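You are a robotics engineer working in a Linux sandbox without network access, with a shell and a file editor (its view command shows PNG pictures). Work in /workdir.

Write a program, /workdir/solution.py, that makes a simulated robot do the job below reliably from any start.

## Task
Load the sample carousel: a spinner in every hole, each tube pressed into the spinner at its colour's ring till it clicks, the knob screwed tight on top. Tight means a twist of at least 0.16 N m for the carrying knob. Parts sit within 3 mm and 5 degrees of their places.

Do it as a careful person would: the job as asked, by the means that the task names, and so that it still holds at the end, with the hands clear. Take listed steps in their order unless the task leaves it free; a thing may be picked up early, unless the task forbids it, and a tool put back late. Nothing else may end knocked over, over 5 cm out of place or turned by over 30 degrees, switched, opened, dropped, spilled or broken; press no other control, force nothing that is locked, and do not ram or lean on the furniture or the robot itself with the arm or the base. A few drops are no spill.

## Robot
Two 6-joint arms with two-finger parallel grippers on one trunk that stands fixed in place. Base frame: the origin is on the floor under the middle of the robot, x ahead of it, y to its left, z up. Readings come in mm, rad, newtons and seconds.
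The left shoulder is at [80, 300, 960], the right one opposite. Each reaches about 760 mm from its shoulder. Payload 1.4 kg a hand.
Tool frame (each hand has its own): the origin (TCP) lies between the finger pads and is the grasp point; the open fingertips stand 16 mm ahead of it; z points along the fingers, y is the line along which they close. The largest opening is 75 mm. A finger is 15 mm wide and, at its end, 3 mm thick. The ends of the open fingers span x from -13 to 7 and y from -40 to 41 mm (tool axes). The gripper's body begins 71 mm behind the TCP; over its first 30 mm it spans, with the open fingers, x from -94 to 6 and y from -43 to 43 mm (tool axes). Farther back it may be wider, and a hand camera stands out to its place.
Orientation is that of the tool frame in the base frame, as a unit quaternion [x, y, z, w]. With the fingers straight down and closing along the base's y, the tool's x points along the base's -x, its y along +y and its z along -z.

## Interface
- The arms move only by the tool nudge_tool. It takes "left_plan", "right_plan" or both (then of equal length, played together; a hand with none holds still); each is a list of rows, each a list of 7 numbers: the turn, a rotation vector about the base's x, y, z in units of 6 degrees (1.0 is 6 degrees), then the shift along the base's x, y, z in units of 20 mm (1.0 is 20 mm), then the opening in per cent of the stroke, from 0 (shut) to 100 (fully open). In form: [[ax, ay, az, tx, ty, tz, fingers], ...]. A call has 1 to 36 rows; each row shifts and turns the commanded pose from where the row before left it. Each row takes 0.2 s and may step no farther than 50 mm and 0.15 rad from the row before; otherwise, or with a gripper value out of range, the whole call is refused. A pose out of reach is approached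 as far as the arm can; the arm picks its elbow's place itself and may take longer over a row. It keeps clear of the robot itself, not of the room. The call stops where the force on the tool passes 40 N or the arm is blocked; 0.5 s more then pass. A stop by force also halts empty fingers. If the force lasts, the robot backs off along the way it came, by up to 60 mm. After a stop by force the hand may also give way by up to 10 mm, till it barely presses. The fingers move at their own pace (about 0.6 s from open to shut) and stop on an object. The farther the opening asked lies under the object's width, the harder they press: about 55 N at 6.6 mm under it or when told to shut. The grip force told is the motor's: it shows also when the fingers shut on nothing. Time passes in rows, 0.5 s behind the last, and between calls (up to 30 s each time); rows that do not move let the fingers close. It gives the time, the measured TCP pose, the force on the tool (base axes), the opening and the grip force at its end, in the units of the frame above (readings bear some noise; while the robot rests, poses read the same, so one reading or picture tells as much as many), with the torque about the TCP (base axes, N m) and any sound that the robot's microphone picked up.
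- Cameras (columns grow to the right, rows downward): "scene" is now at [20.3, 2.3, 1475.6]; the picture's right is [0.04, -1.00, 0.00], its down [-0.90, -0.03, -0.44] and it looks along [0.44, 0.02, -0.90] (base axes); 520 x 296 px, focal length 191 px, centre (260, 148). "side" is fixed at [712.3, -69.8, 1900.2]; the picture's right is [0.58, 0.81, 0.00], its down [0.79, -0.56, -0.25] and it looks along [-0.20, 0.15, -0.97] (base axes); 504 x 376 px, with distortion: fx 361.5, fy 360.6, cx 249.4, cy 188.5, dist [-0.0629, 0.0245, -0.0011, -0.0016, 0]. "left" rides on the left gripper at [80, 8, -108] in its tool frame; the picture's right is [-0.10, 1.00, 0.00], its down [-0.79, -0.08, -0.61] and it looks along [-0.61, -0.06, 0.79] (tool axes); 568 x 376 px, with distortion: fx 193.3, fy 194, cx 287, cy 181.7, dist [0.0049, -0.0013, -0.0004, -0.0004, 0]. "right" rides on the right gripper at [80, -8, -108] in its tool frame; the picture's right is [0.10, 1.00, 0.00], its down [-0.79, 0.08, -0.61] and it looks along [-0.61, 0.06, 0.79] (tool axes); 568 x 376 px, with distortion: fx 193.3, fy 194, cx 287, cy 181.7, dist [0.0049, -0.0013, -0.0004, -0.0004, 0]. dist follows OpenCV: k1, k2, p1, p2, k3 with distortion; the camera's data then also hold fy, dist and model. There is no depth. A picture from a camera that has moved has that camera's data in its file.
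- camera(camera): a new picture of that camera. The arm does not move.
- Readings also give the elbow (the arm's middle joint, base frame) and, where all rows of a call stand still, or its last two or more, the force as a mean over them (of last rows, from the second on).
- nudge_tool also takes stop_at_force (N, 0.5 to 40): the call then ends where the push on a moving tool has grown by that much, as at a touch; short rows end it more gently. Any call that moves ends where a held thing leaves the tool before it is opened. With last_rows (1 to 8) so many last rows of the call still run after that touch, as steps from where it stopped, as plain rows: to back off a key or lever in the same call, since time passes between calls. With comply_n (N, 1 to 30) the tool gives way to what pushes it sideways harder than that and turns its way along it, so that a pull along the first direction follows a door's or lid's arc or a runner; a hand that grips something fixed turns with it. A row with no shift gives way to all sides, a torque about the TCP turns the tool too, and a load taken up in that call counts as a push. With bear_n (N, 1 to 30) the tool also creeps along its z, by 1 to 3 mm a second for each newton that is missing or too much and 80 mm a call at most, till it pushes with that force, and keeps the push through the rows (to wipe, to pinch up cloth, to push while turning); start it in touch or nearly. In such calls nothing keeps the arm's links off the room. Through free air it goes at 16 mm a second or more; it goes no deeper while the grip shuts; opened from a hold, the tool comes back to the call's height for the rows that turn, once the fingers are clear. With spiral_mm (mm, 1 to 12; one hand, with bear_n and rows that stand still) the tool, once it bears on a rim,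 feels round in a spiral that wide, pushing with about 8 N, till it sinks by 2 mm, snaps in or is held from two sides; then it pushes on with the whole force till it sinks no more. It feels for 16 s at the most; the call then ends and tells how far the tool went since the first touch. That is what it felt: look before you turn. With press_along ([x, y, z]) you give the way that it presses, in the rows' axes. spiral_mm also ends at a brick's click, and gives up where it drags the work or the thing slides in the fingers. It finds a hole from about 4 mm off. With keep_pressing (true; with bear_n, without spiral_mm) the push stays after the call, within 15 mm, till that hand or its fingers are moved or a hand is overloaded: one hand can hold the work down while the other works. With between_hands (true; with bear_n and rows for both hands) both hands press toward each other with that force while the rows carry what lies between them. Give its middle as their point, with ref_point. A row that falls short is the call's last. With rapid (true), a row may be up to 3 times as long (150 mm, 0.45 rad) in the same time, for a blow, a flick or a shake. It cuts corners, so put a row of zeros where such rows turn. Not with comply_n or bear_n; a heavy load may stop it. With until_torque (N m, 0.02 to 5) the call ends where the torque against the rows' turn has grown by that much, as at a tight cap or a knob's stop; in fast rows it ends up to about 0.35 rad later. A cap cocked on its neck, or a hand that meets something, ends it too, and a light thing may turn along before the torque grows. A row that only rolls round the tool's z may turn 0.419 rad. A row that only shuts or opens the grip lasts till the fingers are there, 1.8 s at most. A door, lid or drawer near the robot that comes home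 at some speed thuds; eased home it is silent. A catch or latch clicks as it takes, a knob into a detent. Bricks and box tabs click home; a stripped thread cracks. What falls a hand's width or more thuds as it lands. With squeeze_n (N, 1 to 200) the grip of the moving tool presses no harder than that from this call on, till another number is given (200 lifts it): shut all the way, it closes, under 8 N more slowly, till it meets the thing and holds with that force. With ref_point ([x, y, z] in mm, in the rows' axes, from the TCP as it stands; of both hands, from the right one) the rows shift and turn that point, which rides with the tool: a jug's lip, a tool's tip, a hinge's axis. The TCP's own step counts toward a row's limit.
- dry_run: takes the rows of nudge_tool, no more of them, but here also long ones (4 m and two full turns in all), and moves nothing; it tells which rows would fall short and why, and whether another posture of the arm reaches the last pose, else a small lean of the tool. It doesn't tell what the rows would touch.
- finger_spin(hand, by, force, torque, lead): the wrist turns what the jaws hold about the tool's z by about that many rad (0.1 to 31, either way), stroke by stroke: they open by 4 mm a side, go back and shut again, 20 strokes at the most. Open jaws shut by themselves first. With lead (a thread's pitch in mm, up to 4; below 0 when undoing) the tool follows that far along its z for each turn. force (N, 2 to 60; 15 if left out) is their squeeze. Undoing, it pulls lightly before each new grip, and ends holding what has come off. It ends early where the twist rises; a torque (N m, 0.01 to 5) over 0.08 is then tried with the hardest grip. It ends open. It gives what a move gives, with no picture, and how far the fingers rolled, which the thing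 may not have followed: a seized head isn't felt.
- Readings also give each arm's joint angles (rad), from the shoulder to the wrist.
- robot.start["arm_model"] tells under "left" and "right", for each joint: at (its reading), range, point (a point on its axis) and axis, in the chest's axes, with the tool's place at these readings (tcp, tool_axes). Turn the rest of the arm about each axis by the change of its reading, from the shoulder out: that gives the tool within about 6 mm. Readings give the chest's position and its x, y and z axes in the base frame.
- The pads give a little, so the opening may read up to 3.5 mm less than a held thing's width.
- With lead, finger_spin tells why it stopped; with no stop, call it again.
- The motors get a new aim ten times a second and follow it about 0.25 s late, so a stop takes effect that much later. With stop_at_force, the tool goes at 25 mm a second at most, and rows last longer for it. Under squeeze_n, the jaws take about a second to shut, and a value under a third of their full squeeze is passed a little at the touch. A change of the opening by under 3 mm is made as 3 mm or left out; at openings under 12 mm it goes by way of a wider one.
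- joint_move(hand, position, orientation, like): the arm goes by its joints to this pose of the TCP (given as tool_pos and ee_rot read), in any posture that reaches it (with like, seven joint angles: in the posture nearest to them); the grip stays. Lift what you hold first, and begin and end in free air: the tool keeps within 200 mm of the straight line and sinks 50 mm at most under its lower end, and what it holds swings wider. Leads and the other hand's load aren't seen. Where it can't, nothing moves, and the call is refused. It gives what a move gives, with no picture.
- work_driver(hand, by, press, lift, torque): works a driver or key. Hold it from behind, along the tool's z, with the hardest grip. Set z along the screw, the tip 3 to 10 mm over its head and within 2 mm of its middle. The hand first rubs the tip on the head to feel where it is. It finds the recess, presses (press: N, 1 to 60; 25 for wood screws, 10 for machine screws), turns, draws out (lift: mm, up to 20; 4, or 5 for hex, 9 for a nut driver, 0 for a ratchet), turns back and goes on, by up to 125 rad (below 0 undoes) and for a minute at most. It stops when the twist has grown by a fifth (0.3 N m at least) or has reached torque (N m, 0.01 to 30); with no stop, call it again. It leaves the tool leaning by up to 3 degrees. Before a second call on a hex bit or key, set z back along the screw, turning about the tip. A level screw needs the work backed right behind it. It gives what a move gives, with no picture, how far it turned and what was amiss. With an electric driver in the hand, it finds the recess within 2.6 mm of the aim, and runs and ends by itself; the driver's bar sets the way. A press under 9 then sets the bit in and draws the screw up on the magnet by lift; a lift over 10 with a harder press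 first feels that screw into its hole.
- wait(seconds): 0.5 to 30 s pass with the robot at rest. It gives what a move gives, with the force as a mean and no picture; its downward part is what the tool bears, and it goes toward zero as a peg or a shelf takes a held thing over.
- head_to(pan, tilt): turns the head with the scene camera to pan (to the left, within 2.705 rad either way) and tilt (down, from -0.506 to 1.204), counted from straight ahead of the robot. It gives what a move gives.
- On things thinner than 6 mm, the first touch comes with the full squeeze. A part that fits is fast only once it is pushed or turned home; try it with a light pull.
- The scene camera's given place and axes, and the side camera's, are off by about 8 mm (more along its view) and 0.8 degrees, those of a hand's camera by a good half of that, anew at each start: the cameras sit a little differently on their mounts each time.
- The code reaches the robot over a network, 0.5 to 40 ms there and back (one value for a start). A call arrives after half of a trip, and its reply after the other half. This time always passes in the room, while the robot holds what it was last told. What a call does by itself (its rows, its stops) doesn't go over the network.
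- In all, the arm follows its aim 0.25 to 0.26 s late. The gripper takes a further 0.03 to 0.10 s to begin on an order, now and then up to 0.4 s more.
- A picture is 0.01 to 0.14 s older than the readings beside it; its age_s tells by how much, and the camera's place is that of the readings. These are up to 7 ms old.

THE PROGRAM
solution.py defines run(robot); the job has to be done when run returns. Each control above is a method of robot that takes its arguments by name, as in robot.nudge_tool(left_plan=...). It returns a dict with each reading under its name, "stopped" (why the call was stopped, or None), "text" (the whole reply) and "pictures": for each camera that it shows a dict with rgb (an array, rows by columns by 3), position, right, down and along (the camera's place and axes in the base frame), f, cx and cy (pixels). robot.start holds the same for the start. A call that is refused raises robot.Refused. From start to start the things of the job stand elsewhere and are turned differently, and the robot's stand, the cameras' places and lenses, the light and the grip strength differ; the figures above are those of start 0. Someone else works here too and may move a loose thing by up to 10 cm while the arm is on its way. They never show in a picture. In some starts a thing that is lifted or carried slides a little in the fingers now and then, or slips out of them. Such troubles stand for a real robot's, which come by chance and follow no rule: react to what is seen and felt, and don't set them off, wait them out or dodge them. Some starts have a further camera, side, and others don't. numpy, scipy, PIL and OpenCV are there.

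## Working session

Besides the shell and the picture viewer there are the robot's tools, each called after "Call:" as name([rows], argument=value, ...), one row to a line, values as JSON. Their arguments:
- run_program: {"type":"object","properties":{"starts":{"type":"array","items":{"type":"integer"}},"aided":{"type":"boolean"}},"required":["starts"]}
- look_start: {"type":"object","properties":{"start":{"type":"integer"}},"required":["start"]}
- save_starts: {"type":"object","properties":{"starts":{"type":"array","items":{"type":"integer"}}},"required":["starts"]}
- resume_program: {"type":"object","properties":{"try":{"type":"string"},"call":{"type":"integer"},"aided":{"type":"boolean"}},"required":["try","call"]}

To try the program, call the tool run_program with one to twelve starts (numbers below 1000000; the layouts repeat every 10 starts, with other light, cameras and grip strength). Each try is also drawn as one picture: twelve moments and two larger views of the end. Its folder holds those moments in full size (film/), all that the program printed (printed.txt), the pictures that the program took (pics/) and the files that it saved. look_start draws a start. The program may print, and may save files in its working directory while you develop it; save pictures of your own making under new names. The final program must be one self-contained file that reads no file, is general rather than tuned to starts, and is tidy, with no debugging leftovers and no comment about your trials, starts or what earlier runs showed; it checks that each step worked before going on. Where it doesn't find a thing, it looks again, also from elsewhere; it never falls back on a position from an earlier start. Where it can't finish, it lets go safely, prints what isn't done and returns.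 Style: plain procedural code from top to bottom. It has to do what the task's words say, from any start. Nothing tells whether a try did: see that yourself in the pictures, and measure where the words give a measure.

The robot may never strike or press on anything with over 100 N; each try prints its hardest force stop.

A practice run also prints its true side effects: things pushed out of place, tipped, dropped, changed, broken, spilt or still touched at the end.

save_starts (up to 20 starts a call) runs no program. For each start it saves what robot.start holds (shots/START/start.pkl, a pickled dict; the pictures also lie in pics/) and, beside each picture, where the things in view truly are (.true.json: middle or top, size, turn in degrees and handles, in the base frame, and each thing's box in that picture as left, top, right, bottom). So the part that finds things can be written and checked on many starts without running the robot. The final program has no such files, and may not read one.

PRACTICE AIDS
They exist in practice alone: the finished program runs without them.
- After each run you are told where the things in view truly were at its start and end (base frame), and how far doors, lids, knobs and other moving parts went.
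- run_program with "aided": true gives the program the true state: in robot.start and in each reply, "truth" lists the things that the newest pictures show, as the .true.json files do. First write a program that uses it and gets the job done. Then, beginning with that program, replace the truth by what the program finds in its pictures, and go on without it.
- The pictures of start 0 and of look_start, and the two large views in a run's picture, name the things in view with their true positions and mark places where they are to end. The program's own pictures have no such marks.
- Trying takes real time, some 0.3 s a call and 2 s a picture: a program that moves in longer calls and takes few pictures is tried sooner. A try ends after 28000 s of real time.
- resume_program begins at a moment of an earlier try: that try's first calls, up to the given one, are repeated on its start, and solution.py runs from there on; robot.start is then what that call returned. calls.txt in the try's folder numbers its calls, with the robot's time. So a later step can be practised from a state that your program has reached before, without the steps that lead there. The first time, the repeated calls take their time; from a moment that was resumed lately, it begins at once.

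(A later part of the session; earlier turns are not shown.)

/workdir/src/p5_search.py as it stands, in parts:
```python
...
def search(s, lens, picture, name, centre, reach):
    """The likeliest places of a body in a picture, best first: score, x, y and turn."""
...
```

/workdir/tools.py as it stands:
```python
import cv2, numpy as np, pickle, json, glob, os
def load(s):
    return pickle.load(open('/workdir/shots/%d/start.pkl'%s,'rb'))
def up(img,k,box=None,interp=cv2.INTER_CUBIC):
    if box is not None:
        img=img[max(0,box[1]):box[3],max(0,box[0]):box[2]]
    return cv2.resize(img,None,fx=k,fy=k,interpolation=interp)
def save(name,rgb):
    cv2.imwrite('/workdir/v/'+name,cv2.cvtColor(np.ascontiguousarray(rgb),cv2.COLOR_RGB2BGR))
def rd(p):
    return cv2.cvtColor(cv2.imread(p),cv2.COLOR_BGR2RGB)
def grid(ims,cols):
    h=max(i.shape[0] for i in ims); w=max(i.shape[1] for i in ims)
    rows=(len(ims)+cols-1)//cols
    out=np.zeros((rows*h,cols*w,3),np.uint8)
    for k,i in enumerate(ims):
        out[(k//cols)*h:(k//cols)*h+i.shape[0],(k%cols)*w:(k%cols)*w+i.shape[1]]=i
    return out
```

```bash
cd /workdir; cat src/p8_knob.py src/p9_run.py src/p6_look.py src/devhooks.py
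```

```text
# ---------------------------------------------------------------- screwing the knob on

# The twist, in N m, that has to be read for the knob to count as tight; it allows for the joints' friction.
TIGHT_TWIST = 0.3


def widest_stroke(s, hand, tilts, heights):
    """The tilt, and the first and last bearing, of a hand's longest clockwise turn at heights over the post."""
    things = obstacles(s, hand, ["knob"], postures=[])
    balls = hand_balls(s, hand, GRIPS["knob"].opening, False)
    post = point_on(s, "carousel", POST_Z)
    bearings = bearing(post - s.arms[hand].points[0]) + np.arange(66, -67, -3) * DEG
    strokes = []
    for tilt in tilts:
        rot = tool_axes(bearings, np.full(len(bearings), tilt))
        free = sum(strain(s, hand, post + height * UP, rot, balls, things) for height in heights) < 1.3
        ends = np.diff(np.r_[0, free, 0]).nonzero()[0].reshape(-1, 2) - [0, 1]
        strokes += [SimpleNamespace(hand=hand, tilt=tilt, first=bearings[a], last=bearings[b],
                                    merit=bearings[a] - bearings[b] - 0.6 * tilt) for a, b in ends]
    return max(strokes, key=lambda stroke: stroke.merit, default=None)


def twist(s, hand, angle):
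    """Turn the tool about the upright line through the stud; gives the twist that resists it at the end."""
    tcp, rot = true_tool(s, hand)[:2]
    stud = point_on(s, "carousel", STUD_Z)
    shares = np.linspace(0, 1, int(abs(angle) / (7 * DEG)) + 2)[1:]
    turns = turn(np.outer(shares * angle, UP))
    path = joints_for(s, hand, stud + turns @ (tcp - stud) - np.outer(shares, UP), turns @ rot)
    follow(s, hand, path[:max(np.cumprod(room_of(s.arms[hand], path) > -0.05).sum(), 1)], free=False, ease=0)
    torque = -np.sign(angle) * s.now[hand + "_wrist_torque"][2]
    send(s, hand, [s.arms[hand].q + lag_at(s.arms[hand], s.arms[hand].q).mean(0)] * 2)
    return torque


def knob_height(s):
    return (point_on(s, "knob") - point_on(s, "carousel", POST_Z))[2]


def start_knob(s):
    """Set the knob on the stud and give it a first turn."""
    plan = best_transfer(s, ["knob"], None)
    stroke = widest_stroke(s, plan.hand, [plan.tilt], (25, 66))
    sweep = 0.75 * (stroke.first - stroke.last) if stroke else 0
    if sweep:
        plan.put = tool_axes(stroke.last + sweep, plan.tilt)
    take(s, plan)
    set_in(s, plan)
    twist(s, plan.hand, -max(sweep, 15 * DEG))
    set_fingers(s, plan.hand, GRIPS["knob"].opening)
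    seat_part(s, "knob", "carousel", [0, 0, STUD_Z - 2.3], [0.3, 0.3, 1.5, 0.01, 0.01])
    rise(s, plan.hand, 25)
    check_seat(s, plan.hand, "knob")
    note("KNOB ON", knob_height(s))  #DEV


def tighten_knob(s):
    """Screw the knob down stroke by stroke, with a grip that slips before the carousel would turn."""
    strokes = [widest_stroke(s, hand, TILTS[::2], (20, 50)) for hand in HANDS]
    if not any(strokes):
        raise Setback("no hand can turn the knob")
    stroke = max(filter(None, strokes), key=lambda stroke: stroke.merit)
    hand, grip, first = stroke.hand, GRIPS["knob"], tool_axes(stroke.first, stroke.tilt)
    centre = lambda: point_on(s, "carousel", POST_Z + knob_height(s) + grip.height)
    sweep, firm = stroke.first - stroke.last, False
    note("TIGHTEN", hand, stroke.tilt / DEG, sweep / DEG)  #DEV
    fold(s, other(hand))
    come_near(s, hand, "knob", point_on(s, "carousel", POST_Z + 58), first, grip.opening)
    for _ in range(int(12 * 2 * np.pi / sweep)):
        loosen(s, "knob", [0.05, 0.05, 0.5, 0.001, 0.001])
        loosen(s, "carousel", [0.2, 0.2, 0.003])
        expect(s, hand, "knob")
        for _ in range(3):
            if length_of(centre() - true_tool(s, hand)[0]) > 3.5:
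                glide(s, hand, centre(), first, step=8)
        set_fingers(s, hand, 0, 18 if firm else 12)
        check_grip(s, hand, "knob")
        torque = twist(s, hand, -min(sweep, 35 * DEG) if firm else -sweep)
        note("STROKE", "height", knob_height(s), "torque", torque, s.arms[hand].opening, s.now[hand + "_grip_force"])  #DEV
        set_fingers(s, hand, grip.opening)
        if firm and torque > TIGHT_TWIST and knob_height(s) < 2:
            rise(s, hand, 30)
            return
        firm = torque > 0.18
        if s.arms[hand].calls > 8:
            retake_command(s, hand)
        gone = wrap(stroke.first - bearing(true_tool(s, hand)[1][:, 2]))
        bearings = stroke.first - gone * np.linspace(1, 0, int(abs(gone) / (8 * DEG)) + 2)[1:]
        follow(s, hand, joints_for(s, hand, centre(), tool_axes(bearings, np.full(len(bearings), stroke.tilt))))
    raise Setback("the knob did not come tight")


# ---------------------------------------------------------------- the job

def find_again(s, name):
    """Look for a stand, or a part on the bench, that isn't where it was."""
    origin, rot, _ = pose(s, name)
    put(s, name, origin[:2], bearing(rot[:, 0]), (40, 40, 0.3))
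    hands = sorted(HANDS, key=lambda hand: length_of(true_tool(s, hand)[0] - origin))
    if not any(recognise(s, hand, photograph(s, hand), name, 140) for hand in hands):
        confirm(s, name, overview(s, [name])[name])
    s.doubted.discard(name)


def recover(s):
    for name in sorted(s.doubted):
        find_again(s, name)


def persist(s, step, *arguments):
    """Do a step, and after a setback take stock and try it again."""
    for _ in range(4):
        try:
            recover(s)
            return step(s, *arguments)
        except Setback as setback:
            note("SETBACK", step.__name__, arguments, setback, "\n" + _tb.format_exc())  #DEV
            snapshot(s, "setback")  #DEV
            if any(carried_by(s, hand) for hand in HANDS): raise  #DEV
            reason = setback
    raise reason


def far_first(s):
    middle = point_on(s, "carousel")
    return sorted(range(8), key=lambda hole: -point_on(s, "carousel", 0, HOLES[hole]) @ (middle * [1, 1, 0]))


def load_part(s, names, hole):
    plan = best_transfer(s, names, hole)
    take(s, plan)
    set_in(s, plan)
    let_sink(s, plan)


def load_spinner(s, hole):
    load_part(s, [name for name in SPINNERS if s.parts[name].on != "carousel"], hole)


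def load_tube(s, hole):
    load_part(s, [TUBES[hole]], hole)


def run(robot):
    robot = Logged(robot)  #DEV
    s = new_state(robot)
    try:
        survey(s)
        for hole in far_first(s):
            persist(s, load_spinner, hole)
            snapshot(s, "done")  #DEV
        for hole in far_first(s):
            persist(s, load_tube, hole)
            persist(s, press, TUBES[hole])
            snapshot(s, "done")  #DEV
        persist(s, start_knob)
        persist(s, tighten_knob)
        for hand in HANDS:
            fold(s, hand)
        print("done")
    except Setback as setback:
        note("FAILED", setback, _tb.format_exc())  #DEV
        print("Not done:", setback)


# ---------------------------------------------------------------- looking

def photograph(s, camera):
    picture = s.robot.camera(camera=camera)["pictures"][camera]
    snapshot(s, camera)  #DEV
    return picture


def shown(result, names):
    """The share of the bodies' expected edges that a fit found, and how many it expected."""
    shares, counts = np.array([result.get(name, (0, 0)) for name in names], float).T
    return shares @ counts / max(counts.sum(), 1), counts.sum()


def absent(s, result, root):
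    share, count = shown(result, carried_by(s, root))
    return share < 0.25 and count > 45


def look(s, hand, names=None):
    """Refine the estimate by a hand's picture; tells for each body how much of it was seen.

    A stand, or a part on the bench, that fails to show where it should is doubted and left out.
    """
    picture, names = photograph(s, hand), sorted(bodies(s)) if names is None else names
    before = s.x.copy(), s.cov.copy()
    result = fit_picture(s, hand, picture, names)
    roots = {root: shown(result, carried_by(s, root)) for root in {root_of(s, n) for n in names} - set(HANDS)}
    missing = {root for root in roots if absent(s, result, root)}
    s.doubted = (s.doubted | missing) - {root for root, (share, count) in roots.items() if share > 0.5 and count > 45}
    if missing:
        s.x, s.cov = before
        result.update(fit_picture(s, hand, picture, [name for name in names if root_of(s, name) not in missing]))
    for name in TUBES:
        if name in s.parts and s.parts[name].on in HANDS:
            result["glass"] = 1.0, fit_glass(s, hand, picture, name)
    note("look", hand, brief(result), "ROOTS", brief(roots), "MISSING %s" % missing if missing else "")  #DEV
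    return result


def expect(s, hand, name):
    """Look, and make sure that a body, or the stand that carries it, has not been moved."""
    result = look(s, hand)
    if absent(s, result, root_of(s, name)):
        raise Setback(f"the {root_of(s, name)} is not where it was")
    return result


def viewpoint(s, hand, target, sights, distances, dips, earlier=(), busy=None, ignore=()):
    """A free posture from which a hand's camera sees the sights round a target, from another side than earlier.

    busy lists postures of the other arm that have to stay free as well.
    """
    arm = s.arms[hand]
    azimuth, distance, dip, aside, lower = combinations(
        np.arange(-180, 180, 10) * DEG, distances, dips, [-0.55, -0.3, 0, 0.3, 0.55], [-0.15, 0, 0.2])
    eyes = target - distance[:, None] * (np.cos(dip)[:, None] * level(azimuth) - np.outer(np.sin(dip), UP))
    rot = tool_axes(azimuth + aside, 70 * DEG - dip + lower)
    q = inverse(arm, eyes - rot @ arm.eye, rot)
    room = room_of(arm, q)
    cost = (3 * np.log(distance) + effort(arm.q, q) / 1500 + 0.7 * np.abs(aside) + np.abs(lower)
            + 2 * np.abs(dip - dips[0]) + 3 * np.maximum(0.4 - room, 0)
            + 4 * (np.cos(np.subtract.outer(azimuth, earlier)) ** 2).max(1, initial=0))
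    order = np.argsort(cost)
    order = order[room[order] > 0.12][:6000]
    balls, things = hand_balls(s, hand, OPEN, True), obstacles(s, hand, postures=busy)
    scene, own = draw_scene(s, {}, sorted(bodies(s) - set(ignore)), [other(hand)]), draw_scene(s, {}, [], [hand])
    tcp, axes = true_tool(s, hand)[:2]
    eye, best = tcp + axes @ arm.eye, (np.inf, None)
    for batch in np.array_split(order, len(order) // 80 + 1):
        if not len(batch) or cost[batch[0]] > best[0]:
            break
        for k in batch[clearance(s, hand, q[batch], balls, things) > 25]:
            rays = sights - eyes[k]
            depth = np.minimum(cast(scene, eyes[k], sights)[0], cast(own, eye, eye + rays @ rot[k] @ axes.T)[0])
            seen = rays @ rot[k] @ arm.eye_axes
            beyond = (np.abs(seen[:, :2]) > 0.85 * arm.half_view * seen[:, 2:]).any(1)
            best = min(best, (cost[k] + 10 * np.mean(beyond | (depth < length_of(rays) - 6)), k))
    if best[1] is None:
        raise Setback(f"no place for the {hand} camera")
    k = best[1]
    note("view", hand, "az", azimuth[k] / DEG, "dist", distance[k], "dip", dip[k] / DEG, "aside", aside[k], "hidden", (best[0] - cost[k]) / 10)  #DEV
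    return joints_for(s, hand, eyes[k] - rot[k] @ arm.eye, rot[k]), azimuth[k]


def adopt(s, hand, picture, name, place):
    """Move the estimate so that a body lies where a search of a hand's picture found it."""
    height, radius, yaws = SOUGHT[kind_of(name)]
    origin, rot, _ = pose(s, name)
    period = len(yaws) * 9 * DEG
    yaw = bearing(rot[:, 0]) + (place[3] - bearing(rot[:, 0]) + period / 2) % period - period / 2
    marks = np.repeat(level(np.arange(4) * np.pi / 2) * radius * (len(yaws) > 1) + height * UP, 2, 0)
    seen = project(hand_lens(s, hand, picture), [*place[1:3], origin[2]] + marks @ turn(yaw * UP).T)
    mean, firmness = s.x.copy(), np.linalg.inv(s.cov)
    for _ in range(3):
        known = {}
        lens = hand_lens(s, hand, picture, known)
        origin, rot, _ = pose(s, name, known)
        edges = SimpleNamespace(points=origin + marks @ rot.T, across=np.tile(lens.axes.T[:2], (4, 1)),
                                tangents=np.tile(lens.axes.T[1::-1], (4, 1)),
                                owners=np.array([name] * 8), guess=np.zeros(8))
        linearise(lens, edges)
        offsets = ((seen - edges.pixels) * edges.normals).sum(1)
        information, _ = solve_edges(s, mean, firmness, body_maps(s, hand, lens, [name], known), edges,
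                                     offsets, np.full(8, 0.1), [1e4])
    s.cov = np.linalg.inv(information)


def recognise(s, hand, picture, name, reach):
    """Search a hand's picture for a body near its estimate, and keep the find if its edges fit."""
    for place in search(s, hand_lens(s, hand, picture), picture, name, point_on(s, name), reach)[:3]:
        trial = copy_of(s)
        adopt(trial, hand, picture, name, place)
        share, count = shown(fit_picture(trial, hand, picture, carried_by(s, name)), carried_by(s, name))
        note("recognise", hand, name, np.array(place), "share %.2f of %d" % (share, count))  #DEV
        if place[0] > 0.3 and share > 0.5 and count > 20:
            s.x, s.cov = trial.x, trial.cov
            return True
    return False


def top_points(s, name):
    height, radius, _ = SOUGHT[kind_of(name)]
    origin, rot, _ = pose(s, name)
    points = level(np.arange(8) * np.pi / 4) * radius * [1, 1 if name == "carousel" else 0.5, 0] + (height + 8) * UP
    if name == "tube rack":
        points = np.vstack([points, 0.7 * points * [1, 1, 0] + (RACK_FLOOR + COLLAR_TOP) * UP])
    return origin + points @ rot.T


def inspect(s, hand, name, earlier, reach):
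    """Look at a body from above, from a side not among the earlier ones; gives the picture if it is there."""
    sights = top_points(s, name)
    set_fingers(s, hand, OPEN)
    goal, azimuth = viewpoint(s, hand, sights.mean(0), sights, [270, 320, 380, 450, 550],
                              np.array([48, 38, 28, 18]) * DEG, earlier, ignore=carried_by(s, name))
    earlier.append(azimuth)
    travel(s, hand, goal)
    picture = photograph(s, hand)
    return picture if recognise(s, hand, picture, name, reach) else None


def nearer_hand(s, point):
    return min(HANDS, key=lambda hand: length_of(point - s.arms[hand].points[1]))


def fold(s, hand, swing=0.0):
    """Draw an arm in beside the trunk, turned outward by swing."""
    travel(s, hand, np.array([-swing, -0.7, 2.15, 1.05, np.pi / 2, 0]))


def turn_head(s, point):
    off = point - s.head
    tilt = min(np.arctan2(-off[2], length_of(off[:2])), 1.2)
    take_readings(s, s.robot.head_to(pan=float(bearing(off)), tilt=float(tilt)))


# ---------------------------------------------------------------- the survey

FAIR_SCORE = {"carousel": 0.55, "spinner rack": 0.6, "tube rack": 0.52, "knob": 0.7}


def overview(s, names):
    """Places where the head camera sees each of these bodies, with the arms folded out of its way."""
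    places = {name: [] for name in names}
    middle = s.middle
    for swing in (0.0, 0.9, 1.7, -0.7):
        for hand in HANDS:
            fold(s, hand, swing)
        turn_head(s, middle)
        picture = photograph(s, "scene")
        for name in names:
            places[name] += search(s, lens_of(picture), picture, name, middle, 500)
            places[name].sort(reverse=True)
            note("overview", name, np.array(places[name][:2]).ravel())  #DEV
        if all(found and found[0][0] > FAIR_SCORE[kind_of(name)] for name, found in places.items()):
            break
    return places


def confirm(s, name, places):
    """Check the places of a body with a hand's camera till it is found; gives two views of it."""
    for _, x, y, yaw in places[:3]:
        put(s, name, [x, y], yaw)
        hand, earlier, views = nearer_hand(s, point_on(s, name)), [], []
        for _ in range(3):
            picture = inspect(s, hand, name, earlier, 90)
            if picture:
                views.append((copy_of(s), hand, picture))
            if len(views) == 2:
                return views
    raise Setback(f"the {name} was not found")


def collar_misfit(s, hand, picture, name, doubt):
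    """How unlike each colour a tube's collar looks, within doubt of its estimate, and how much of it shows."""
    lens, centre = hand_lens(s, hand, picture), point_on(s, name, COLLAR_FOOT + 8)
    points = centre + np.column_stack(combinations(*[np.linspace(-doubt, doubt, 5)] * 2, [-2, 2]))
    pixels, depth = project(lens, points), cast(draw_scene(s, {}), lens.at, points)[0]
    clear = in_picture(lens, pixels) & (depth > length_of(points - lens.at) - 20)
    shades = features(np.multiply.outer([0.5, 0.62, 0.78, 1.0], np.array(list(COLOURS.values()), float)))
    seen = features(sample(picture["rgb"].astype(np.float32), pixels[None])[0])
    return np.percentile(length_of(seen[:, None, None] - shades).min(1), 15, axis=0), clear.mean()


def rack_tube(s, name, slot):
    seat_part(s, name, "tube rack", [*SLOTS[slot], RACK_FLOOR + 30], [0.4, 0.4, 0.1, 0.016, 0.016], pivot=30, slot=slot)


def sort_tubes(s, views):
    """Tell by their collars' colours which tube stands in which slot of the rack."""
    misfit = np.zeros((8, 8))
    for view, hand, picture in views:
        for slot, name in enumerate(TUBES):
            rack_tube(view, name, slot)
        for slot, name in enumerate(TUBES):
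            unlike, clear = collar_misfit(view, hand, picture, name, 6)
            misfit[slot] += clear ** 3 * unlike
    for slot, colour in zip(*linear_sum_assignment(misfit)):
        rack_tube(s, TUBES[colour], slot)
        note("slot", slot, TUBES[colour], misfit[slot, colour], np.sort(misfit[slot])[:3])  #DEV


def survey(s):
    """Find the carousel, the racks with their parts, and the knob."""
    for hand, arm in s.arms.items():
        follow(s, hand, between(arm.q, arm.q - [0, 0.4, 0, 0, 0, 0], 25))
        look(s, hand, [hand])
    for name, slot in zip(SPINNERS, SLOTS):
        seat_part(s, name, "spinner rack", [*slot, RACK_FLOOR + 20], [0.4, 0.4, 0.1, 0.01, 0.01], pivot=20)
    s.middle = 540 * level(np.array(s.now["head pan, tilt"][0])) + BENCH_Z * UP
    places = overview(s, STANDS + ("knob",))
    for name, found in places.items():
        if not found:
            raise Setback(f"the {name} was not found")
        put(s, name, found[0][1:3], found[0][3])
    s.middle = point_on(s, "carousel")
    back = unit(np.cross(point_on(s, "spinner rack") - point_on(s, "tube rack"), UP))
    back *= np.sign(back @ s.middle)
    s.walls.append([*-back, back @ s.middle + 150])
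    for hand in HANDS:
        look(s, hand, [hand])
    sort_tubes(s, confirm(s, "tube rack", places["tube rack"]))
    look(s, nearer_hand(s, point_on(s, "tube rack")))
    fold(s, nearer_hand(s, point_on(s, "tube rack")))
    for name in ("spinner rack", "knob", "carousel"):
        confirm(s, name, places[name])
    hand = other(nearer_hand(s, s.middle))
    fold(s, other(hand))
    inspect(s, hand, "carousel", [], 90)
    fold(s, hand)


import pickle as _pickle, time as _time, os as _os, traceback as _tb
np.set_printoptions(precision=2, suppress=True, linewidth=250)
_T0 = _time.time()
_CALLS = [0]
_LOG = [None]
def note(*words):
    if _LOG[0] is not None:
        print("[%d %.0fs]" % (_CALLS[0], _time.time() - _T0), *[("%.2f" % w if isinstance(w, float) else w) for w in words], file=_LOG[0], flush=True)
    elif _os.environ.get("NOTE"):
        print(*[("%.2f" % w if isinstance(w, float) else w) for w in words])
def brief(result):
    return " ".join("%s:%.2f/%d" % (str(k).replace(" tube", "T").replace("spinner ", "S"), *v) for k, v in result.items() if v[1] >= 8)
def snapshot(s, tag):
    if _LOG[0] is None:
        return
    d = {k: v for k, v in vars(s).items() if k not in ("robot", "shown")}
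    d["now"] = {k: v for k, v in s.now.items() if k != "pictures"}
    _os.makedirs("snap", exist_ok=True)
    _pickle.dump(d, open("snap/%04d_%s.pkl" % (_CALLS[0], tag), "wb"))
class Logged:
    def __init__(self, robot):
        self.r = robot
        self.start, self.Refused = robot.start, robot.Refused
        _LOG[0] = open("log.txt", "w")
        self.f = open("calls.pkl", "wb")
    def __getattr__(self, name):
        def call(**kw):
            o = getattr(self.r, name)(**kw)
            _CALLS[0] += 1
            _pickle.dump((_CALLS[0], name, kw, {k: v for k, v in o.items() if k != "pictures"}), self.f); self.f.flush()
            known = ("clock", "left_", "right_", "left joints", "right joints", "chest", "head pan")
            extra = [l for l in o.get("text", "").split("\n") if l.strip() and not l.startswith(known)]
            if name != "camera" and (extra or o.get("stopped")):
                note("TEXT", name, o.get("stopped"), extra)
            return o
        return call
def resumed(robot, path):
    s = SimpleNamespace(**_pickle.load(open(path, "rb")))
    s.robot = Logged(robot)
    _CALLS[0] = int(_os.path.basename(path)[:4])
    if "left_tool_pos" in robot.start:
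        s.now = robot.start
    return s
def truth(s, cam, *names):
    o = s.robot.camera(camera=cam); snapshot(s, cam)
    for t in (o.get("truth") or []):
        if any(n in t["name"] for n in names):
            note("TRUE", {k: v for k, v in t.items() if k not in ("box", "size")})
    return o["pictures"][cam]
def friction_note(s, hand, start, path, aims, way):
    if _LOG[0] is not None:
        with open("friction.pkl", "ab") as f:
            _pickle.dump(dict(hand=hand, start=start, path=np.array(path), aim=aims[-1], way=way, q=s.arms[hand].q, lever=true_tool(s, hand)[4]), f)
```

```bash
cd /workdir; cat src/p1_base.py src/p2_model.py
```

```text
"""Load the sample carousel: spinners, then tubes, then the carrying knob.

The parts' shapes are known; their places, the arms' reading errors and the hand cameras'
mounts are estimated together by fitting the shapes' edges to the pictures. Lengths are in
mm and angles in rad.
"""
from copy import copy
from types import SimpleNamespace

import cv2
import numpy as np
from scipy.optimize import linear_sum_assignment
from scipy.spatial import ConvexHull
from scipy.spatial.transform import Rotation

DEG = np.pi / 180
UP = np.array([0.0, 0.0, 1.0])
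HANDS = ("left", "right")
JOINTS = [0, 1, 3, 4, 5, 6]
OPEN = 75.0

# ---------------------------------------------------------------- shapes

BENCH_Z = 740.0
PLATE_Z, POST_Z, STUD_Z = 136.0, 188.0, 198.0
HOLE_CIRCLE = 72.0
SPINNER_LEN, STEM_LEN = 74.0, 52.0
TUBE_LEN, COLLAR_FOOT, COLLAR_TOP = 181.0, 142.0, 158.0
KNOB_LEN = 30.0
RACK_FLOOR = 6.0

BENCH, WALL, GRIPPER = (135, 160, 178), (175, 178, 172), (48, 48, 48)
PLATE, BLACK = (195, 200, 208), (12, 12, 14)
COLOURS = {"red": (170, 40, 38), "blue": (42, 75, 150), "yellow": (215, 180, 50),
           "green": (55, 120, 58), "white": (215, 215, 210), "purple": (100, 55, 135),
           "orange": (215, 110, 45), "black": (42, 42, 42)}
HOLES = [HOLE_CIRCLE * np.array([np.cos(k * np.pi / 4), -np.sin(k * np.pi / 4)]) for k in range(8)]
SLOTS = [np.array([x, y]) for y in (-26.5, 26.5) for x in (-75.0, -25.0, 25.0, 75.0)]


def cylinder(z0, z1, radius, side, top=None, at=(0, 0), trust=1.0):
    """An upright cylinder; trust is the weight of its edges in a fit."""
    return np.array([*at, z0, z1, radius, *side, *(top or side), trust], float)


CYLINDERS = {
    "carousel": [cylinder(0, 6, 100, (125, 135, 140), (140, 142, 140), trust=0),
                 cylinder(6, POST_Z, 26, BLACK, trust=0),
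                 cylinder(POST_Z, STUD_Z, 4, (150, 150, 145), trust=0.5),
                 cylinder(PLATE_Z - 12, PLATE_Z, 104, (175, 180, 190), PLATE)]
    + [cylinder(PLATE_Z, PLATE_Z + 0.02, 20, c, at=h) for c, h in zip(COLOURS.values(), HOLES)]
    + [cylinder(PLATE_Z, PLATE_Z + 0.04, 12, (160, 165, 170), at=h, trust=0) for h in HOLES],
    "spinner rack": [cylinder(45, 45.02, 9.5, (60, 42, 22), at=p, trust=0) for p in SLOTS],
    "tube rack": [cylinder(60, 60.02, 3.2, (120, 125, 122), at=p, trust=0) for p in SLOTS],
    "spinner": [cylinder(0, STEM_LEN, 8.5, (85, 115, 55)),
                cylinder(STEM_LEN - 0.5, 59, 12.1, (55, 65, 40)),
                cylinder(59, 69, 11.8, (30, 30, 32)),
                cylinder(69, SPINNER_LEN, 12.5, (135, 142, 128), (152, 158, 145)),
                cylinder(SPINNER_LEN, SPINNER_LEN + 0.02, 4, (95, 100, 92), trust=0.3)],
    "knob": [cylinder(0, 15, 10.8, (25, 25, 27)), cylinder(15, 27.5, 17.5, (28, 28, 30)),
             cylinder(27.5, KNOB_LEN, 15.5, (32, 32, 33))],
}
for name, colour in COLOURS.items():
    CYLINDERS[name + " tube"] = [cylinder(COLLAR_FOOT, COLLAR_TOP, 5.7, colour),
                                 cylinder(172, 178, 3.2, colour), cylinder(178, TUBE_LEN, 4, colour)]
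GLASS_RADIUS = 2.5

# Lower end, upper end and radius of the cylinders that enclose each body.
CYLINDERS_FOR_CLEARANCE = {
    "carousel": [(0, 7, 101), (0, POST_Z, 26), (POST_Z, STUD_Z, 4), (PLATE_Z - 12, PLATE_Z, 104)],
    "spinner": [(0, STEM_LEN, 8.7), (STEM_LEN, SPINNER_LEN, 12.5)],
    "knob": [(0, 15, 11), (15, KNOB_LEN, 18)],
    **{name + " tube": [(0, TUBE_LEN, 4), (COLLAR_FOOT, COLLAR_TOP, 6)] for name in COLOURS}}

# Half length, half width, height, side colour and top colour of each rack's block.
BLOCKS = {"spinner rack": (100, 50, 45, (98, 68, 36), (128, 90, 48)),
          "tube rack": (95, 46, 60, (160, 162, 157), (192, 195, 188))}

# A finger's corners: tool x, distance outside its pad, tool z.
FINGER = np.array([(x, t * side, z) for x, t, z in (
    (7, 2.7, 14.5), (-6, 2.7, 14.5), (7, 21, -46), (7, 23, -62), (-90, 21, -52), (-90, 23, -62))
    for side in (0, 1)], float)
# The edges of a finger that its hand's camera sees: two ends and the side that is open.
FINGER_OUTLINE = [((-5.6, -0.07, 14.24), (-41, 1.58, -26), (0, -1, 0)),
                  ((7, 2.71, 14.24), (7, 6.31, -6), (0, 1, 0)),
                  ((7, 6.88, -11), (7, 21.39, -46), (0, 1, 0)),
                  ((-5.6, -0.07, 14.24), (7, 0, 14.24), (0, 0, 1))]

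# Balls (x, y, z, radius, in the tool frame) that fill a finger and the rest of the hand.
FINGER_BALLS = np.array([
    (5, 1.5, 13.5, 2), (4.5, 2, 6, 2.5), (4, 3, -2, 3), (3.5, 3.5, -10, 3.5), (2, 5, -19, 5),
    (0, 7.5, -30, 7), (-2, 10, -42, 10), (-3, 11, -58, 12), (-4, 1.5, 13.5, 2), (-12, 2.5, 3, 3.5),
    (-23, 4, -10, 5), (-18, 6, -24, 6), (-37, 7, -26, 8), (-24, 10, -44, 11), (-54, 10, -42, 11),
    (-79, 11, -56, 13)])
BODY_BALLS = np.array(
    [(x, y, -78, 22) for x in (-15, -44, -72) for y in (-24, 24)]
    + [(x, y, -74, 14) for x in (-6, -81) for y in (-34, 0, 34)]
    + [(-44, 0, -110, 34), (-44, 0, -140, 36), (-44, 0, -170, 42)]
    + [(x, 0, -119, 7) for x in (0, 20, 40, 58)], float)
CAMERA_BALL = np.array([88.0, 8.0, -119.0, 21.0])


# ---------------------------------------------------------------- geometry

def turn(vector):
    """The rotation matrices of rotation vectors."""
    vector = np.asarray(vector, float)
    return Rotation.from_rotvec(vector.reshape(-1, 3)).as_matrix().reshape(*vector.shape, 3)


def turn_between(a, b):
    """The rotation vectors, in the base frame, that take the axes a to the axes b."""
    return Rotation.from_matrix(b @ np.swapaxes(a, -1, -2)).as_rotvec()


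def apply(matrix, vector):
    return (matrix @ np.asarray(vector, float)[..., None])[..., 0]


def nearest_rotation(matrix):
    u, _, v = np.linalg.svd(np.asarray(matrix, float))
    return u @ v


def length_of(vector):
    return np.linalg.norm(vector, axis=-1)


def unit(vector):
    return vector / (length_of(vector)[..., None] + 1e-12)


def wrap(angle):
    return (angle + np.pi) % (2 * np.pi) - np.pi


def bearing(vector):
    return np.arctan2(vector[..., 1], vector[..., 0])


def level(azimuth):
    return np.stack([np.cos(azimuth), np.sin(azimuth), np.zeros_like(azimuth)], -1)


def combinations(*values):
    return [grid.ravel() for grid in np.meshgrid(*values, indexing="ij")]


def tool_axes(azimuth, tilt, roll=0.0):
    """Fingers tilted from straight down toward azimuth; without roll they close along a level line."""
    return (turn(np.multiply.outer(azimuth, UP)) @ turn(np.multiply.outer(tilt, [0, -1, 0]))
            @ np.diag([-1.0, 1.0, -1.0]) @ turn(np.multiply.outer(roll, UP)))


def spins(axes, point):
    """Twists (columns) of unit turns about axes (rows) through a point or points."""
    return np.hstack([axes, np.cross(point, axes)]).T


def shifts(axes):
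    return np.hstack([np.zeros_like(axes), axes]).T


# ---------------------------------------------------------------- arms

UPPER_ARM, FOREARM, WRIST_LINK, STRAIGHT_ELBOW = 264.0, 252.25, 74.0, 0.2402
WRIST_CENTRE = np.array([-44.0, 0.0, -166.4])


def read_arm(start, hand):
    model = start["arm_model"][hand]
    chest = np.array(start["chest axes"], float).T
    origin = np.array(start["chest position"], float)
    low, high = np.array(model["range"], float)[JOINTS].T
    low[2] = STRAIGHT_ELBOW + 0.2
    return SimpleNamespace(
        home=np.array(model["at"], float)[JOINTS], low=low, high=high,
        points=np.array(model["point"], float)[JOINTS] @ chest.T + origin,
        axes=unit(np.array(model["axis"], float)[JOINTS] @ chest.T),
        tcp=chest @ model["tcp"] + origin,
        frame=nearest_rotation(chest @ np.array(model["tool_axes"], float).T))


def forward(arm, q):
    """The TCP, the tool's axes, and each joint's axis and point at joint angles q."""
    steps = turn(arm.axes * (q - arm.home)[..., None])
    rot, shift = np.eye(3), np.zeros(3)
    axes, points = np.empty((*q.shape, 3)), np.empty((*q.shape, 3))
    for j in range(6):
        axes[..., j, :], points[..., j, :] = rot @ arm.axes[j], rot @ arm.points[j] + shift
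        rot = rot @ steps[..., j, :, :]
        shift = points[..., j, :] - rot @ arm.points[j]
    return rot @ arm.tcp + shift, rot @ arm.frame, axes, points


def inverse(arm, tcp, rot):
    """The joint angles for tool poses; the elbow is straight where a pose is out of reach."""
    wrist = tcp + rot @ WRIST_CENTRE - arm.points[0]
    shoulder, side = arm.points[1] - arm.points[0], np.sign(arm.axes[0, 2])
    swing = bearing(wrist)
    local = turn(np.multiply.outer(-swing, UP)) @ rot
    x, z = local[..., 0], local[..., 2]
    pitch = np.arctan2(z[..., 0], z[..., 2]) % (2 * np.pi)
    plain = np.stack([np.cos(pitch), 0 * pitch, -np.sin(pitch)], -1)
    roll = np.arctan2((x * np.cross(z, plain)).sum(-1), (x * plain).sum(-1))
    out = length_of(wrist[..., :2]) - length_of(shoulder[:2]) - WRIST_LINK * np.sin(pitch)
    rise = wrist[..., 2] - shoulder[2] - WRIST_LINK * np.cos(pitch)
    bend = np.arccos(np.clip((out ** 2 + rise ** 2 - UPPER_ARM ** 2 - FOREARM ** 2)
                             / (2 * UPPER_ARM * FOREARM), -1, 1))
    lean = np.arctan2(out, rise) - np.arctan2(FOREARM * np.sin(bend), UPPER_ARM + FOREARM * np.cos(bend))
    elbow = bend + STRAIGHT_ELBOW
    return np.stack([side * swing, lean, elbow, pitch - lean - elbow,
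                     np.pi / 2 - side * np.arcsin(z[..., 1]), side * roll], -1)


def room_of(arm, q):
    """How far the joint that is nearest to an end of its range is from it."""
    return np.minimum(q - arm.low, arm.high - q).min(-1)


# ---------------------------------------------------------------- the estimate

# One arm's unknowns, with their prior spread.
ARM_PRIOR = {"base": [4, 4, 4], "zero": np.array([1, 1, 1, 1.5, 1.5, 2.5]) * DEG,
             "sag": np.array([0.5, 0.5, 0.5]) * DEG, "play": np.full(6, 0.1 * DEG),
             "wander": np.array([0.07, 0.1, 0.1, 0.15, 0.15, 0.25]) * DEG,
             "tip": [2, 2, 2], "mount turn": np.full(3, 0.4 * DEG), "mount shift": [3, 3, 6],
             "zoom": [0.008]}
STANDS = ("carousel", "spinner rack", "tube rack")
SPINNERS = [f"spinner {k + 1}" for k in range(8)]
TUBES = [name + " tube" for name in COLOURS]
PARTS = SPINNERS + TUBES + ["knob"]
# How far a joint's command runs ahead of it while it moves down, and up, its range.
LAG = np.array([[-0.45, -1.75, -1.1, -1.4, -0.95, -0.95], [0.45, 1.25, 1.0, 1.2, 0.95, 0.95]]) * DEG
# How the shoulder's share of that grows with each 400 mm of reach beyond the first.
LAG_GROWTH = np.array([[0, -1.6, 0, 0, 0, 0], [0, 0.85, 0, 0, 0, 0]]) * DEG


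def new_state(robot):
    start = robot.start
    s = SimpleNamespace(robot=robot, now=start, arms={}, index={}, found=set(), parts={}, walls=[],
                        heard=[], doubted=set(), head=np.array(start["pictures"]["scene"]["position"], float))
    prior = {(hand, key): spread for hand in HANDS for key, spread in ARM_PRIOR.items()}
    prior["bench"] = [10]
    prior.update({name: [1, 1, 0.01] for name in STANDS})
    prior.update({name: [1, 1, 1, 0.01, 0.01] for name in PARTS})
    spreads = []
    for key, spread in prior.items():
        s.index[key] = np.arange(len(spread)) + len(spreads)
        spreads += list(spread)
    s.x, s.cov = np.zeros(len(spreads)), np.diag(np.square(spreads))
    s.x[s.index["bench"]] = BENCH_Z
    for hand in HANDS:
        arm = s.arms[hand] = read_arm(start, hand)
        arm.q = np.array(start[hand + "_joint angles"], float)[JOINTS]
        arm.aim, arm.calls, arm.way, arm.lag = arm.q.copy(), np.inf, np.zeros(6), LAG.copy()
        arm.opening = arm.order = min(start[hand + "_opening"], OPEN)
        tcp, rot = forward(arm, arm.q)[:2]
        picture = start["pictures"][hand]
        arm.half_view = np.array(picture["rgb"].shape[1::-1]) / 2 / picture["f"]
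        arm.eye = rot.T @ (picture["position"] - tcp)
        arm.eye_axes = rot.T @ nearest_rotation([picture[k] for k in ("right", "down", "along")]).T
    return s


def reset(s, key, values, spreads):
    """Forget what was known of some unknowns and give them a new mean and spread."""
    i = s.index[key]
    s.x[i] = values
    s.cov[i, :] = s.cov[:, i] = 0
    s.cov[i, i] = np.square(spreads)


def loosen(s, key, spreads):
    i = s.index[key]
    s.cov[i, i] += np.square(spreads)


def way_at(arm, q):
    """On which side of its backlash each joint lies (-1 to 1) once it has moved on to q."""
    return np.clip(arm.way + (q - arm.q) / (0.15 * DEG), -1, 1)


def take_readings(s, reply):
    """Keep a reply's readings; the error of a joint that has moved is less well known."""
    s.now = reply
    s.heard.append(str(reply.get("heard", "")))
    for hand, arm in s.arms.items():
        q = np.array(reply[hand + "_joint angles"], float)[JOINTS]
        step = q - arm.q
        arm.way, arm.q, arm.opening = way_at(arm, q), q, reply[hand + "_opening"]
        keep = np.exp(-np.abs(step) / (12 * DEG) - np.abs(step).max() / (40 * DEG) - 0.04 * (step != 0))
        i = s.index[hand, "wander"]
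        s.x[i] *= keep
        s.cov[i, :] *= keep[:, None]
        s.cov[:, i] *= keep
        s.cov[i, i] += (1 - keep ** 2) * ARM_PRIOR["wander"] ** 2


def true_tool(s, hand, q=None):
    """Where the tool truly is at joint readings q: TCP, axes, joint axes, joint points, levers.

    The levers say how far the hand's weight hangs out from the shoulder, elbow and wrist.
    """
    arm = s.arms[hand]
    q = arm.q if q is None else q
    x = lambda key: s.x[s.index[hand, key]]
    tcp, _, axes, points = forward(arm, q)
    lever = -np.cross(axes, tcp[..., None, :] - points)[..., 1:4, 2] / [400, 400, 200]
    true = q + x("zero") + x("wander") - x("play") * way_at(arm, q)
    true[..., 1:4] += x("sag") * lever
    tcp, rot, axes, points = forward(arm, true)
    return tcp + rot @ x("tip") + x("base"), rot, axes, points + x("base"), lever


def joints_for(s, hand, tcp, rot):
    """The joint readings at which the tool truly has these poses."""
    arm = s.arms[hand]
    q = inverse(arm, tcp, rot)
    for _ in range(3):
        read, read_axes = forward(arm, q)[:2]
        true, true_axes = true_tool(s, hand, q)[:2]
        q = inverse(arm, read + tcp - true, rot @ np.swapaxes(true_axes, -1, -2) @ read_axes)
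    return q


def pose(s, name, known=None):
    """A body's origin, its axes, and its twist per unit of each unknown."""
    if known is not None and name in known:
        return known[name]
    twist = np.zeros((6, len(s.x)))
    if name in HANDS:
        origin, rot, axes, points, lever = true_tool(s, name)
        joints = spins(axes, points)
        for key, columns in (("base", shifts(np.eye(3))), ("zero", joints), ("wander", joints),
                             ("play", -joints * s.arms[name].way), ("sag", joints[:, 1:4] * lever),
                             ("tip", shifts(rot.T))):
            twist[:, s.index[name, key]] = columns
    elif name == "bench":
        origin, rot = UP * s.x[s.index["bench"]], np.eye(3)
        twist[5, s.index["bench"]] = 1
    elif name in STANDS:
        x, y, yaw = s.x[s.index[name]]
        origin, rot = np.array([x, y, s.x[s.index["bench"][0]]]), turn(yaw * UP)
        twist[5, s.index["bench"]] = 1
        twist[:, s.index[name]] = np.hstack([shifts(np.eye(3)[:2]), spins(UP[None], origin)])
    else:
        part, x = s.parts[name], s.x[s.index[name]]
        origin, rot, twist = pose(s, part.on, known)
        seat = rot @ part.axes
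        pivot = origin + rot @ part.at + seat @ x[:3]
        rot = turn(seat[:, :2] @ x[3:]) @ seat
        origin = pivot - part.pivot * rot[:, 2]
        twist = twist.copy()
        twist[:, s.index[name]] = np.hstack([shifts(seat.T), spins(seat.T[:2], pivot)])
    if known is not None:
        known[name] = origin, rot, twist
    return origin, rot, twist


def seat_part(s, name, on, at, spreads, pivot=0.0, axes=np.eye(3), slot=None):
    """Say that a part rests on a body, with the point `pivot` up its axis at `at` there."""
    s.parts[name] = SimpleNamespace(on=on, at=np.array(at, float), axes=axes, pivot=pivot, slot=slot)
    reset(s, name, 0, spreads)


def point_on(s, name, height=0.0, at=(0, 0)):
    origin, rot, _ = pose(s, name)
    return origin + rot @ [*at, height]


def kind_of(name):
    return "spinner" if name in SPINNERS else name


def root_of(s, name):
    """The stand or hand that carries a body; a loose part is its own root."""
    while name in s.parts and s.parts[name].on != "bench":
        name = s.parts[name].on
    return name


def bodies(s):
    """The stands that have been found, and the parts whose places are known."""
    return s.found | {name for name in s.parts if root_of(s, name) in (*s.found, *HANDS, *s.parts)}


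def carried_by(s, root):
    """A body, if it has been found, with all the parts that it carries."""
    return [name for name in sorted(bodies(s)) if root_of(s, name) == root]


def other(hand):
    return HANDS[1 - HANDS.index(hand)]


def copy_of(s):
    """A copy of the state whose estimate can be changed freely."""
    return SimpleNamespace(**{**vars(s), "x": s.x.copy(), "cov": s.cov.copy(), "found": set(s.found),
                              "parts": dict(s.parts), "arms": {hand: copy(arm) for hand, arm in s.arms.items()}})
```

```bash
cd /workdir; cp -r src src_bak3; grep -h "SEATED" runs/022_*/log.txt | sed 's/^\[[^]]*\] //' | awk 'NR%5==0' | head -40; grep -c "SEAT DOUBT" runs/022_*/log.txt | tr '\n' ' '; python - <<'E'
import pickle,glob,numpy as np
from dev import *
import re
# TCP misses of moves
m=[]
for f in glob.glob('runs/022_*/log.txt'):
    for l in open(f):
        if ' follow ' in l:
            n=int(re.search(r' n (\d+)',l).group(1)); v=np.array(l.split('mm [')[1].strip().strip(']').split(),float)
            m.append((n,np.linalg.norm(v)))
m=np.array(m)
for a,b in ((1,3),(3,8),(8,15),(15,100)):
    k=(m[:,0]>=a)&(m[:,0]<b); print(a,b,k.sum(),np.percentile(m[k,1],[50,90,99,99.8,100]).round(1))
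E
```

```text
SEATED spinner 5 [  0.79  70.     0.58 149.  ] [-0.11 -0.04  0.58  0.32  0.08]
SEATED spinner 7 [ 0.89 64.    0.    0.  ] [ 0.03 -0.02  0.78 -0.03  0.02]
SEATED spinner 2 [  0.73  71.     0.67 141.  ] [-0.3  -0.3   0.72 -0.04  0.05]
SEATED purple tube [ 0.97 29.    0.82 67.  ] [ 0.19  0.08  2.42 -0.2   0.13]
SEATED knob [ 0.91 33.    0.89 85.  ] [ 0.1   0.15  0.2  -0.18  0.16]
SEATED spinner 6 [  0.7   89.     0.71 112.  ] [-0.03 -0.12  0.36  0.09  0.16]
SEATED green tube [ 0.79 38.    0.87 31.  ] [-0.04 -0.13  2.06  0.35 -0.04]
SEATED black tube [ 0.66 29.    0.49 65.  ] [-0.01 -0.13  2.34  0.15 -0.15]
SEATED spinner 2 [  0.84  57.     0.72 128.  ] [ 0.11 -0.14  0.73  0.38  0.73]
SEATED white tube [ 0.96 26.    1.   48.  ] [ 0.34 -0.01  2.68 -0.14  0.1 ]
SEATED red tube [ 0.9 39.   0.9 58. ] [ 0.08  0.09  2.18 -0.18 -0.12]
SEATED spinner 7 [  0.74  72.     0.78 132.  ] [ 0.28  0.02  0.62 -0.1   0.57]
SEATED spinner 1 [  0.59  69.     0.59 123.  ] [-0.13 -0.02  0.69  0.19  0.23]
SEATED blue tube [ 1.  31.   0.8 74. ] [-0.13  0.13  2.81 -0.1  -0.21]
SEATED spinner 5 [  0.6   65.     0.56 125.  ] [-0.32  0.14  0.37 -0.33 -0.35]
SEATED spinner 2 [  0.79  70.     0.62 133.  ] [ 0.03 -0.05  0.62  0.62  0.71]
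SEATED spinner 8 [ 0.45 60.    0.53 76.  ] [-0.1   0.04  0.51 -0.12  0.04]
SEATED spinner 3 [  0.72  98.     0.72 115.  ] [-0.11 -0.19  0.38 -0.16 -0.03]
SEATED yellow tube [ 0.72 32.    0.95 61.  ] [-0.06 -0.24  2.44  0.2  -0.04]
SEATED black tube [ 0.79 28.    0.48 64.  ] [-0.31  0.01  2.44  0.06 -0.27]
SEATED spinner 7 [ 0.77 69.    0.65 40.  ] [ 0.01 -0.07  0.59 -0.11 -0.05]
SEATED green tube [ 0.92 26.    1.   55.  ] [-0.09 -0.09  2.53  0.17 -0.18]
SEATED orange tube [ 0.91 32.    1.   58.  ] [-0.01 -0.3   2.12  0.48  0.16]
runs/022_start30/log.txt:0 runs/022_start31/log.txt:0 runs/022_start32/log.txt:0 runs/022_start33/log.txt:0 runs/022_start34/log.txt:0 runs/022_start35/log.txt:0 runs/022_start36/log.txt:0 runs/022_start37/log.txt:0 runs/022_start38/log.txt:0 runs/022_start39/log.txt:0 runs/022_start41/log.txt:0 runs/022_start46/log.txt:0 1 3 555 [ 2.4  6.  14.  15.3 15.5]
3 8 757 [ 2.1  5.8 10.7 12.8 16.1]
8 15 372 [ 1.9  4.3  8.6 18.7 38.1]
15 100 1058 [  2.9  10.8  13.9  56.6 488.9]
```

```bash
cd /workdir; cat mock.py | head -120; cat /tmp/g.sh; grep -h " push " runs/022_start31/log.txt | cut -c1-160 | head -12
```

```text
"offline logic test: ideal vision, backlash-type friction"
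from t5 import *
import os
class Mock:
    class Refused(Exception): pass
    def __init__(m,s):
        m.s=s; m.start=s.now; m.q={h:s.arms[h].q.copy() for h in M.HANDS}; m.cmd={h:M.forward(s.arms[h],s.arms[h].q)[:2] for h in M.HANDS}
        m.open={h:75. for h in M.HANDS}; m.n=0; m.rows=0; m.turned=0; m.grip={h:None for h in M.HANDS}; m.mingap=99
    def reply(m,**k):
        m.n+=1;o=dict(text='',stopped=None,**k)
        for h in M.HANDS:
            o[h+'_joint angles']=np.insert(m.q[h],2,0); o[h+'_opening']=m.open[h]; o[h+'_grip_force']=0; o[h+'_ft_force']=[0,0,0]
            o[h+'_wrist_torque']=[0,0,0.4*(m.turned>5*6.28)]
        return o
    def joint_move(m,hand,position,like,orientation):
        m.cmd[hand]=M.forward(m.s.arms[hand],np.delete(like,2))[:2]; return m.reply()
    def nudge_tool(m,left_plan=None,right_plan=None,**k):
        h='left' if left_plan else 'right';s=m.s;arm=s.arms[h];rows=np.array(left_plan or right_plan);m.rows+=len(rows)
        assert len(rows)<=36 and M.length_of(rows[:,3:6]).max()<=2.5 and M.length_of(rows[:,:3]).max()*6*M.DEG<=.15
        tcp,rot=m.cmd[h];extra={}
        for r in rows:
            tcp=tcp+20*r[3:6];rot=M.turn(r[:3]*6*M.DEG)@rot
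            c=M.inverse(arm,tcp,rot)
            if M.length_of(M.forward(arm,c)[0]-tcp)>3: print('OUT OF REACH',h,tcp)
            m.cmd[h]=tcp,rot;lag=M.lag_at(types.SimpleNamespace(**{**vars(arm),'lag':M.LAG}),m.q[h])
            q=np.clip(m.q[h],c-lag[1],c-lag[0]);g=m.grip[h]
            if g and g in M.TUBES and s.parts[g].on in M.SPINNERS: extra['heard']='snap'
            elif g=='knob' and s.parts[g].on=='carousel':
                d=-M.wrap(M.bearing(M.forward(arm,q)[1][:,2])-M.bearing(M.forward(arm,m.q[h])[1][:,2]));m.turned+=d;m.q[h]=q
                s.x[s.index['knob'][2]]=max(-7.7,-m.turned/6.28*1.6)
            else: m.q[h]=q
            want=r[6]*.75
            if want<1 and m.grip[h]: pass
            elif want<1:
                p=M.true_tool(s,h,m.q[h])[0];near=[(99,None)]
                for n in s.parts:
                    o,ax,_=M.pose(s,n);z=(p-o)@ax[:,2]
                    if 0<z<(185 if n in M.TUBES else 78): near.append((M.length_of(p-o-z*ax[:,2]),n))
                d,n=min(near);m.grip[h]=n if d<8 else None;m.open[h]=M.grip_of(n).width if d<8 else 0
            else: m.open[h]=want;m.grip[h]=None
        return m.reply(**extra)
    def head_to(m,**k): return m.reply()
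M.photograph=lambda s,c:(setattr(s.robot,'n',s.robot.n+1),None)[1]
M.fit_picture=lambda s,h,p,names:{n:(.8,60) for n in names}
M.fit_glass=lambda *a:100
def scene(k,dx=0,dy=0):
    s=mk(k);s.robot=Mock(s);s.x[s.index['carousel'][:2]]+=[dx,dy]
    c=M.point_on(s,'carousel');s.middle=c
    back=M.unit(np.cross(M.point_on(s,'spinner rack')-M.point_on(s,'tube rack'),M.UP));back*=np.sign(back@c)
    s.walls.append([*-back,back@c+150])
    M.put(s,'knob',{0:(416,97),1:(438,95),3:(402,132),6:(456,-12),8:(423,30),9:(267,285)}.get(k,(c-175*back)[:2]),0)
    for h,arm in s.arms.items(): M.follow(s,h,M.between(arm.q,arm.q-[0,.4,0,0,0,0],25)); M.fold(s,h)
    return s
if __name__=='__main__':
    M.Logged=lambda r:r; M.survey=lambda s:None
    for a in sys.argv[1:]:
        t=time.time();s=scene(*map(int,a.split(',')));M.new_state=(lambda f:lambda r:s if r is s.robot else f(r))(M.new_state)
        M.run(s.robot);print(a,'calls',s.robot.n,'rows',s.robot.rows,'%.0fs'%(time.time()-t),flush=True)
cat $@ | awk '/^PLAN/{printf "%s%s>%s %s c%s t%s d%.0f", substr($2,1,3),($3~/[0-9]/?$3:""),$(NF-7),substr($(NF-6),1,1),$(NF-4),int($(NF-2)),$NF} /^lowered/{printf " e%.0f | ", $NF} /calls|SETBACK|TIGHTEN|OUT OF|PULL/{print}'
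[381 1126s] push 11.50 False [ 0.11  0.   -0.11  0.    0.11  0.  ] opening 6.80 [-0.04 -1.08  0.88]
[382 1138s] push 14 True [ 0.    0.    0.17 -0.4   0.    0.  ] opening 6.80 [ 0.54 -0.2  -0.01]
[434 1298s] push 11.50 True [ 0.    0.11  0.23 -0.29  0.    0.11] opening 7.30 [-0.22  0.   -2.18]
[504 1514s] push 11.50 False [ 0.11  0.   -0.11  0.    0.06  0.11] opening 7.00 [-0.   -1.25  0.83]
[505 1522s] push 14 True [-0.11  0.06 -0.11  0.    0.06  0.11] opening 7.00 [0.79 1.14 0.22]
[599 1829s] push 11.50 True [ 0.11  0.4  -0.4  -0.17  0.    0.  ] opening 7.00 [ 0.9   1.86 -1.01]
[659 2011s] push 11.50 False [0.   0.11 0.   0.11 0.   0.  ] opening 6.60 [-0.44  0.17 -1.35]
[660 2017s] push 14 True [ 0.    0.23 -0.11  0.23  0.    0.06] opening 6.60 [-0.5   0.14 -1.96]
[723 2203s] push 11.50 True [ 0.   -0.06  0.4  -0.4   0.    0.  ] opening 7.30 [-0.05 -0.02 -1.18]
[787 2435s] push 11.50 False [ 0.    0.    0.    0.    0.11 -0.06] opening 6.80 [ 0.16  0.34 -0.  ]
[788 2444s] push 14 True [ 0.    0.11  0.17 -0.11  0.11  0.  ] opening 6.80 [-0.12  0.43 -1.95]
[874 2684s] push 11.50 False [0.06 0.   0.11 0.   0.   0.  ] opening 6.60 [-0.65 -0.29 -0.74]
```

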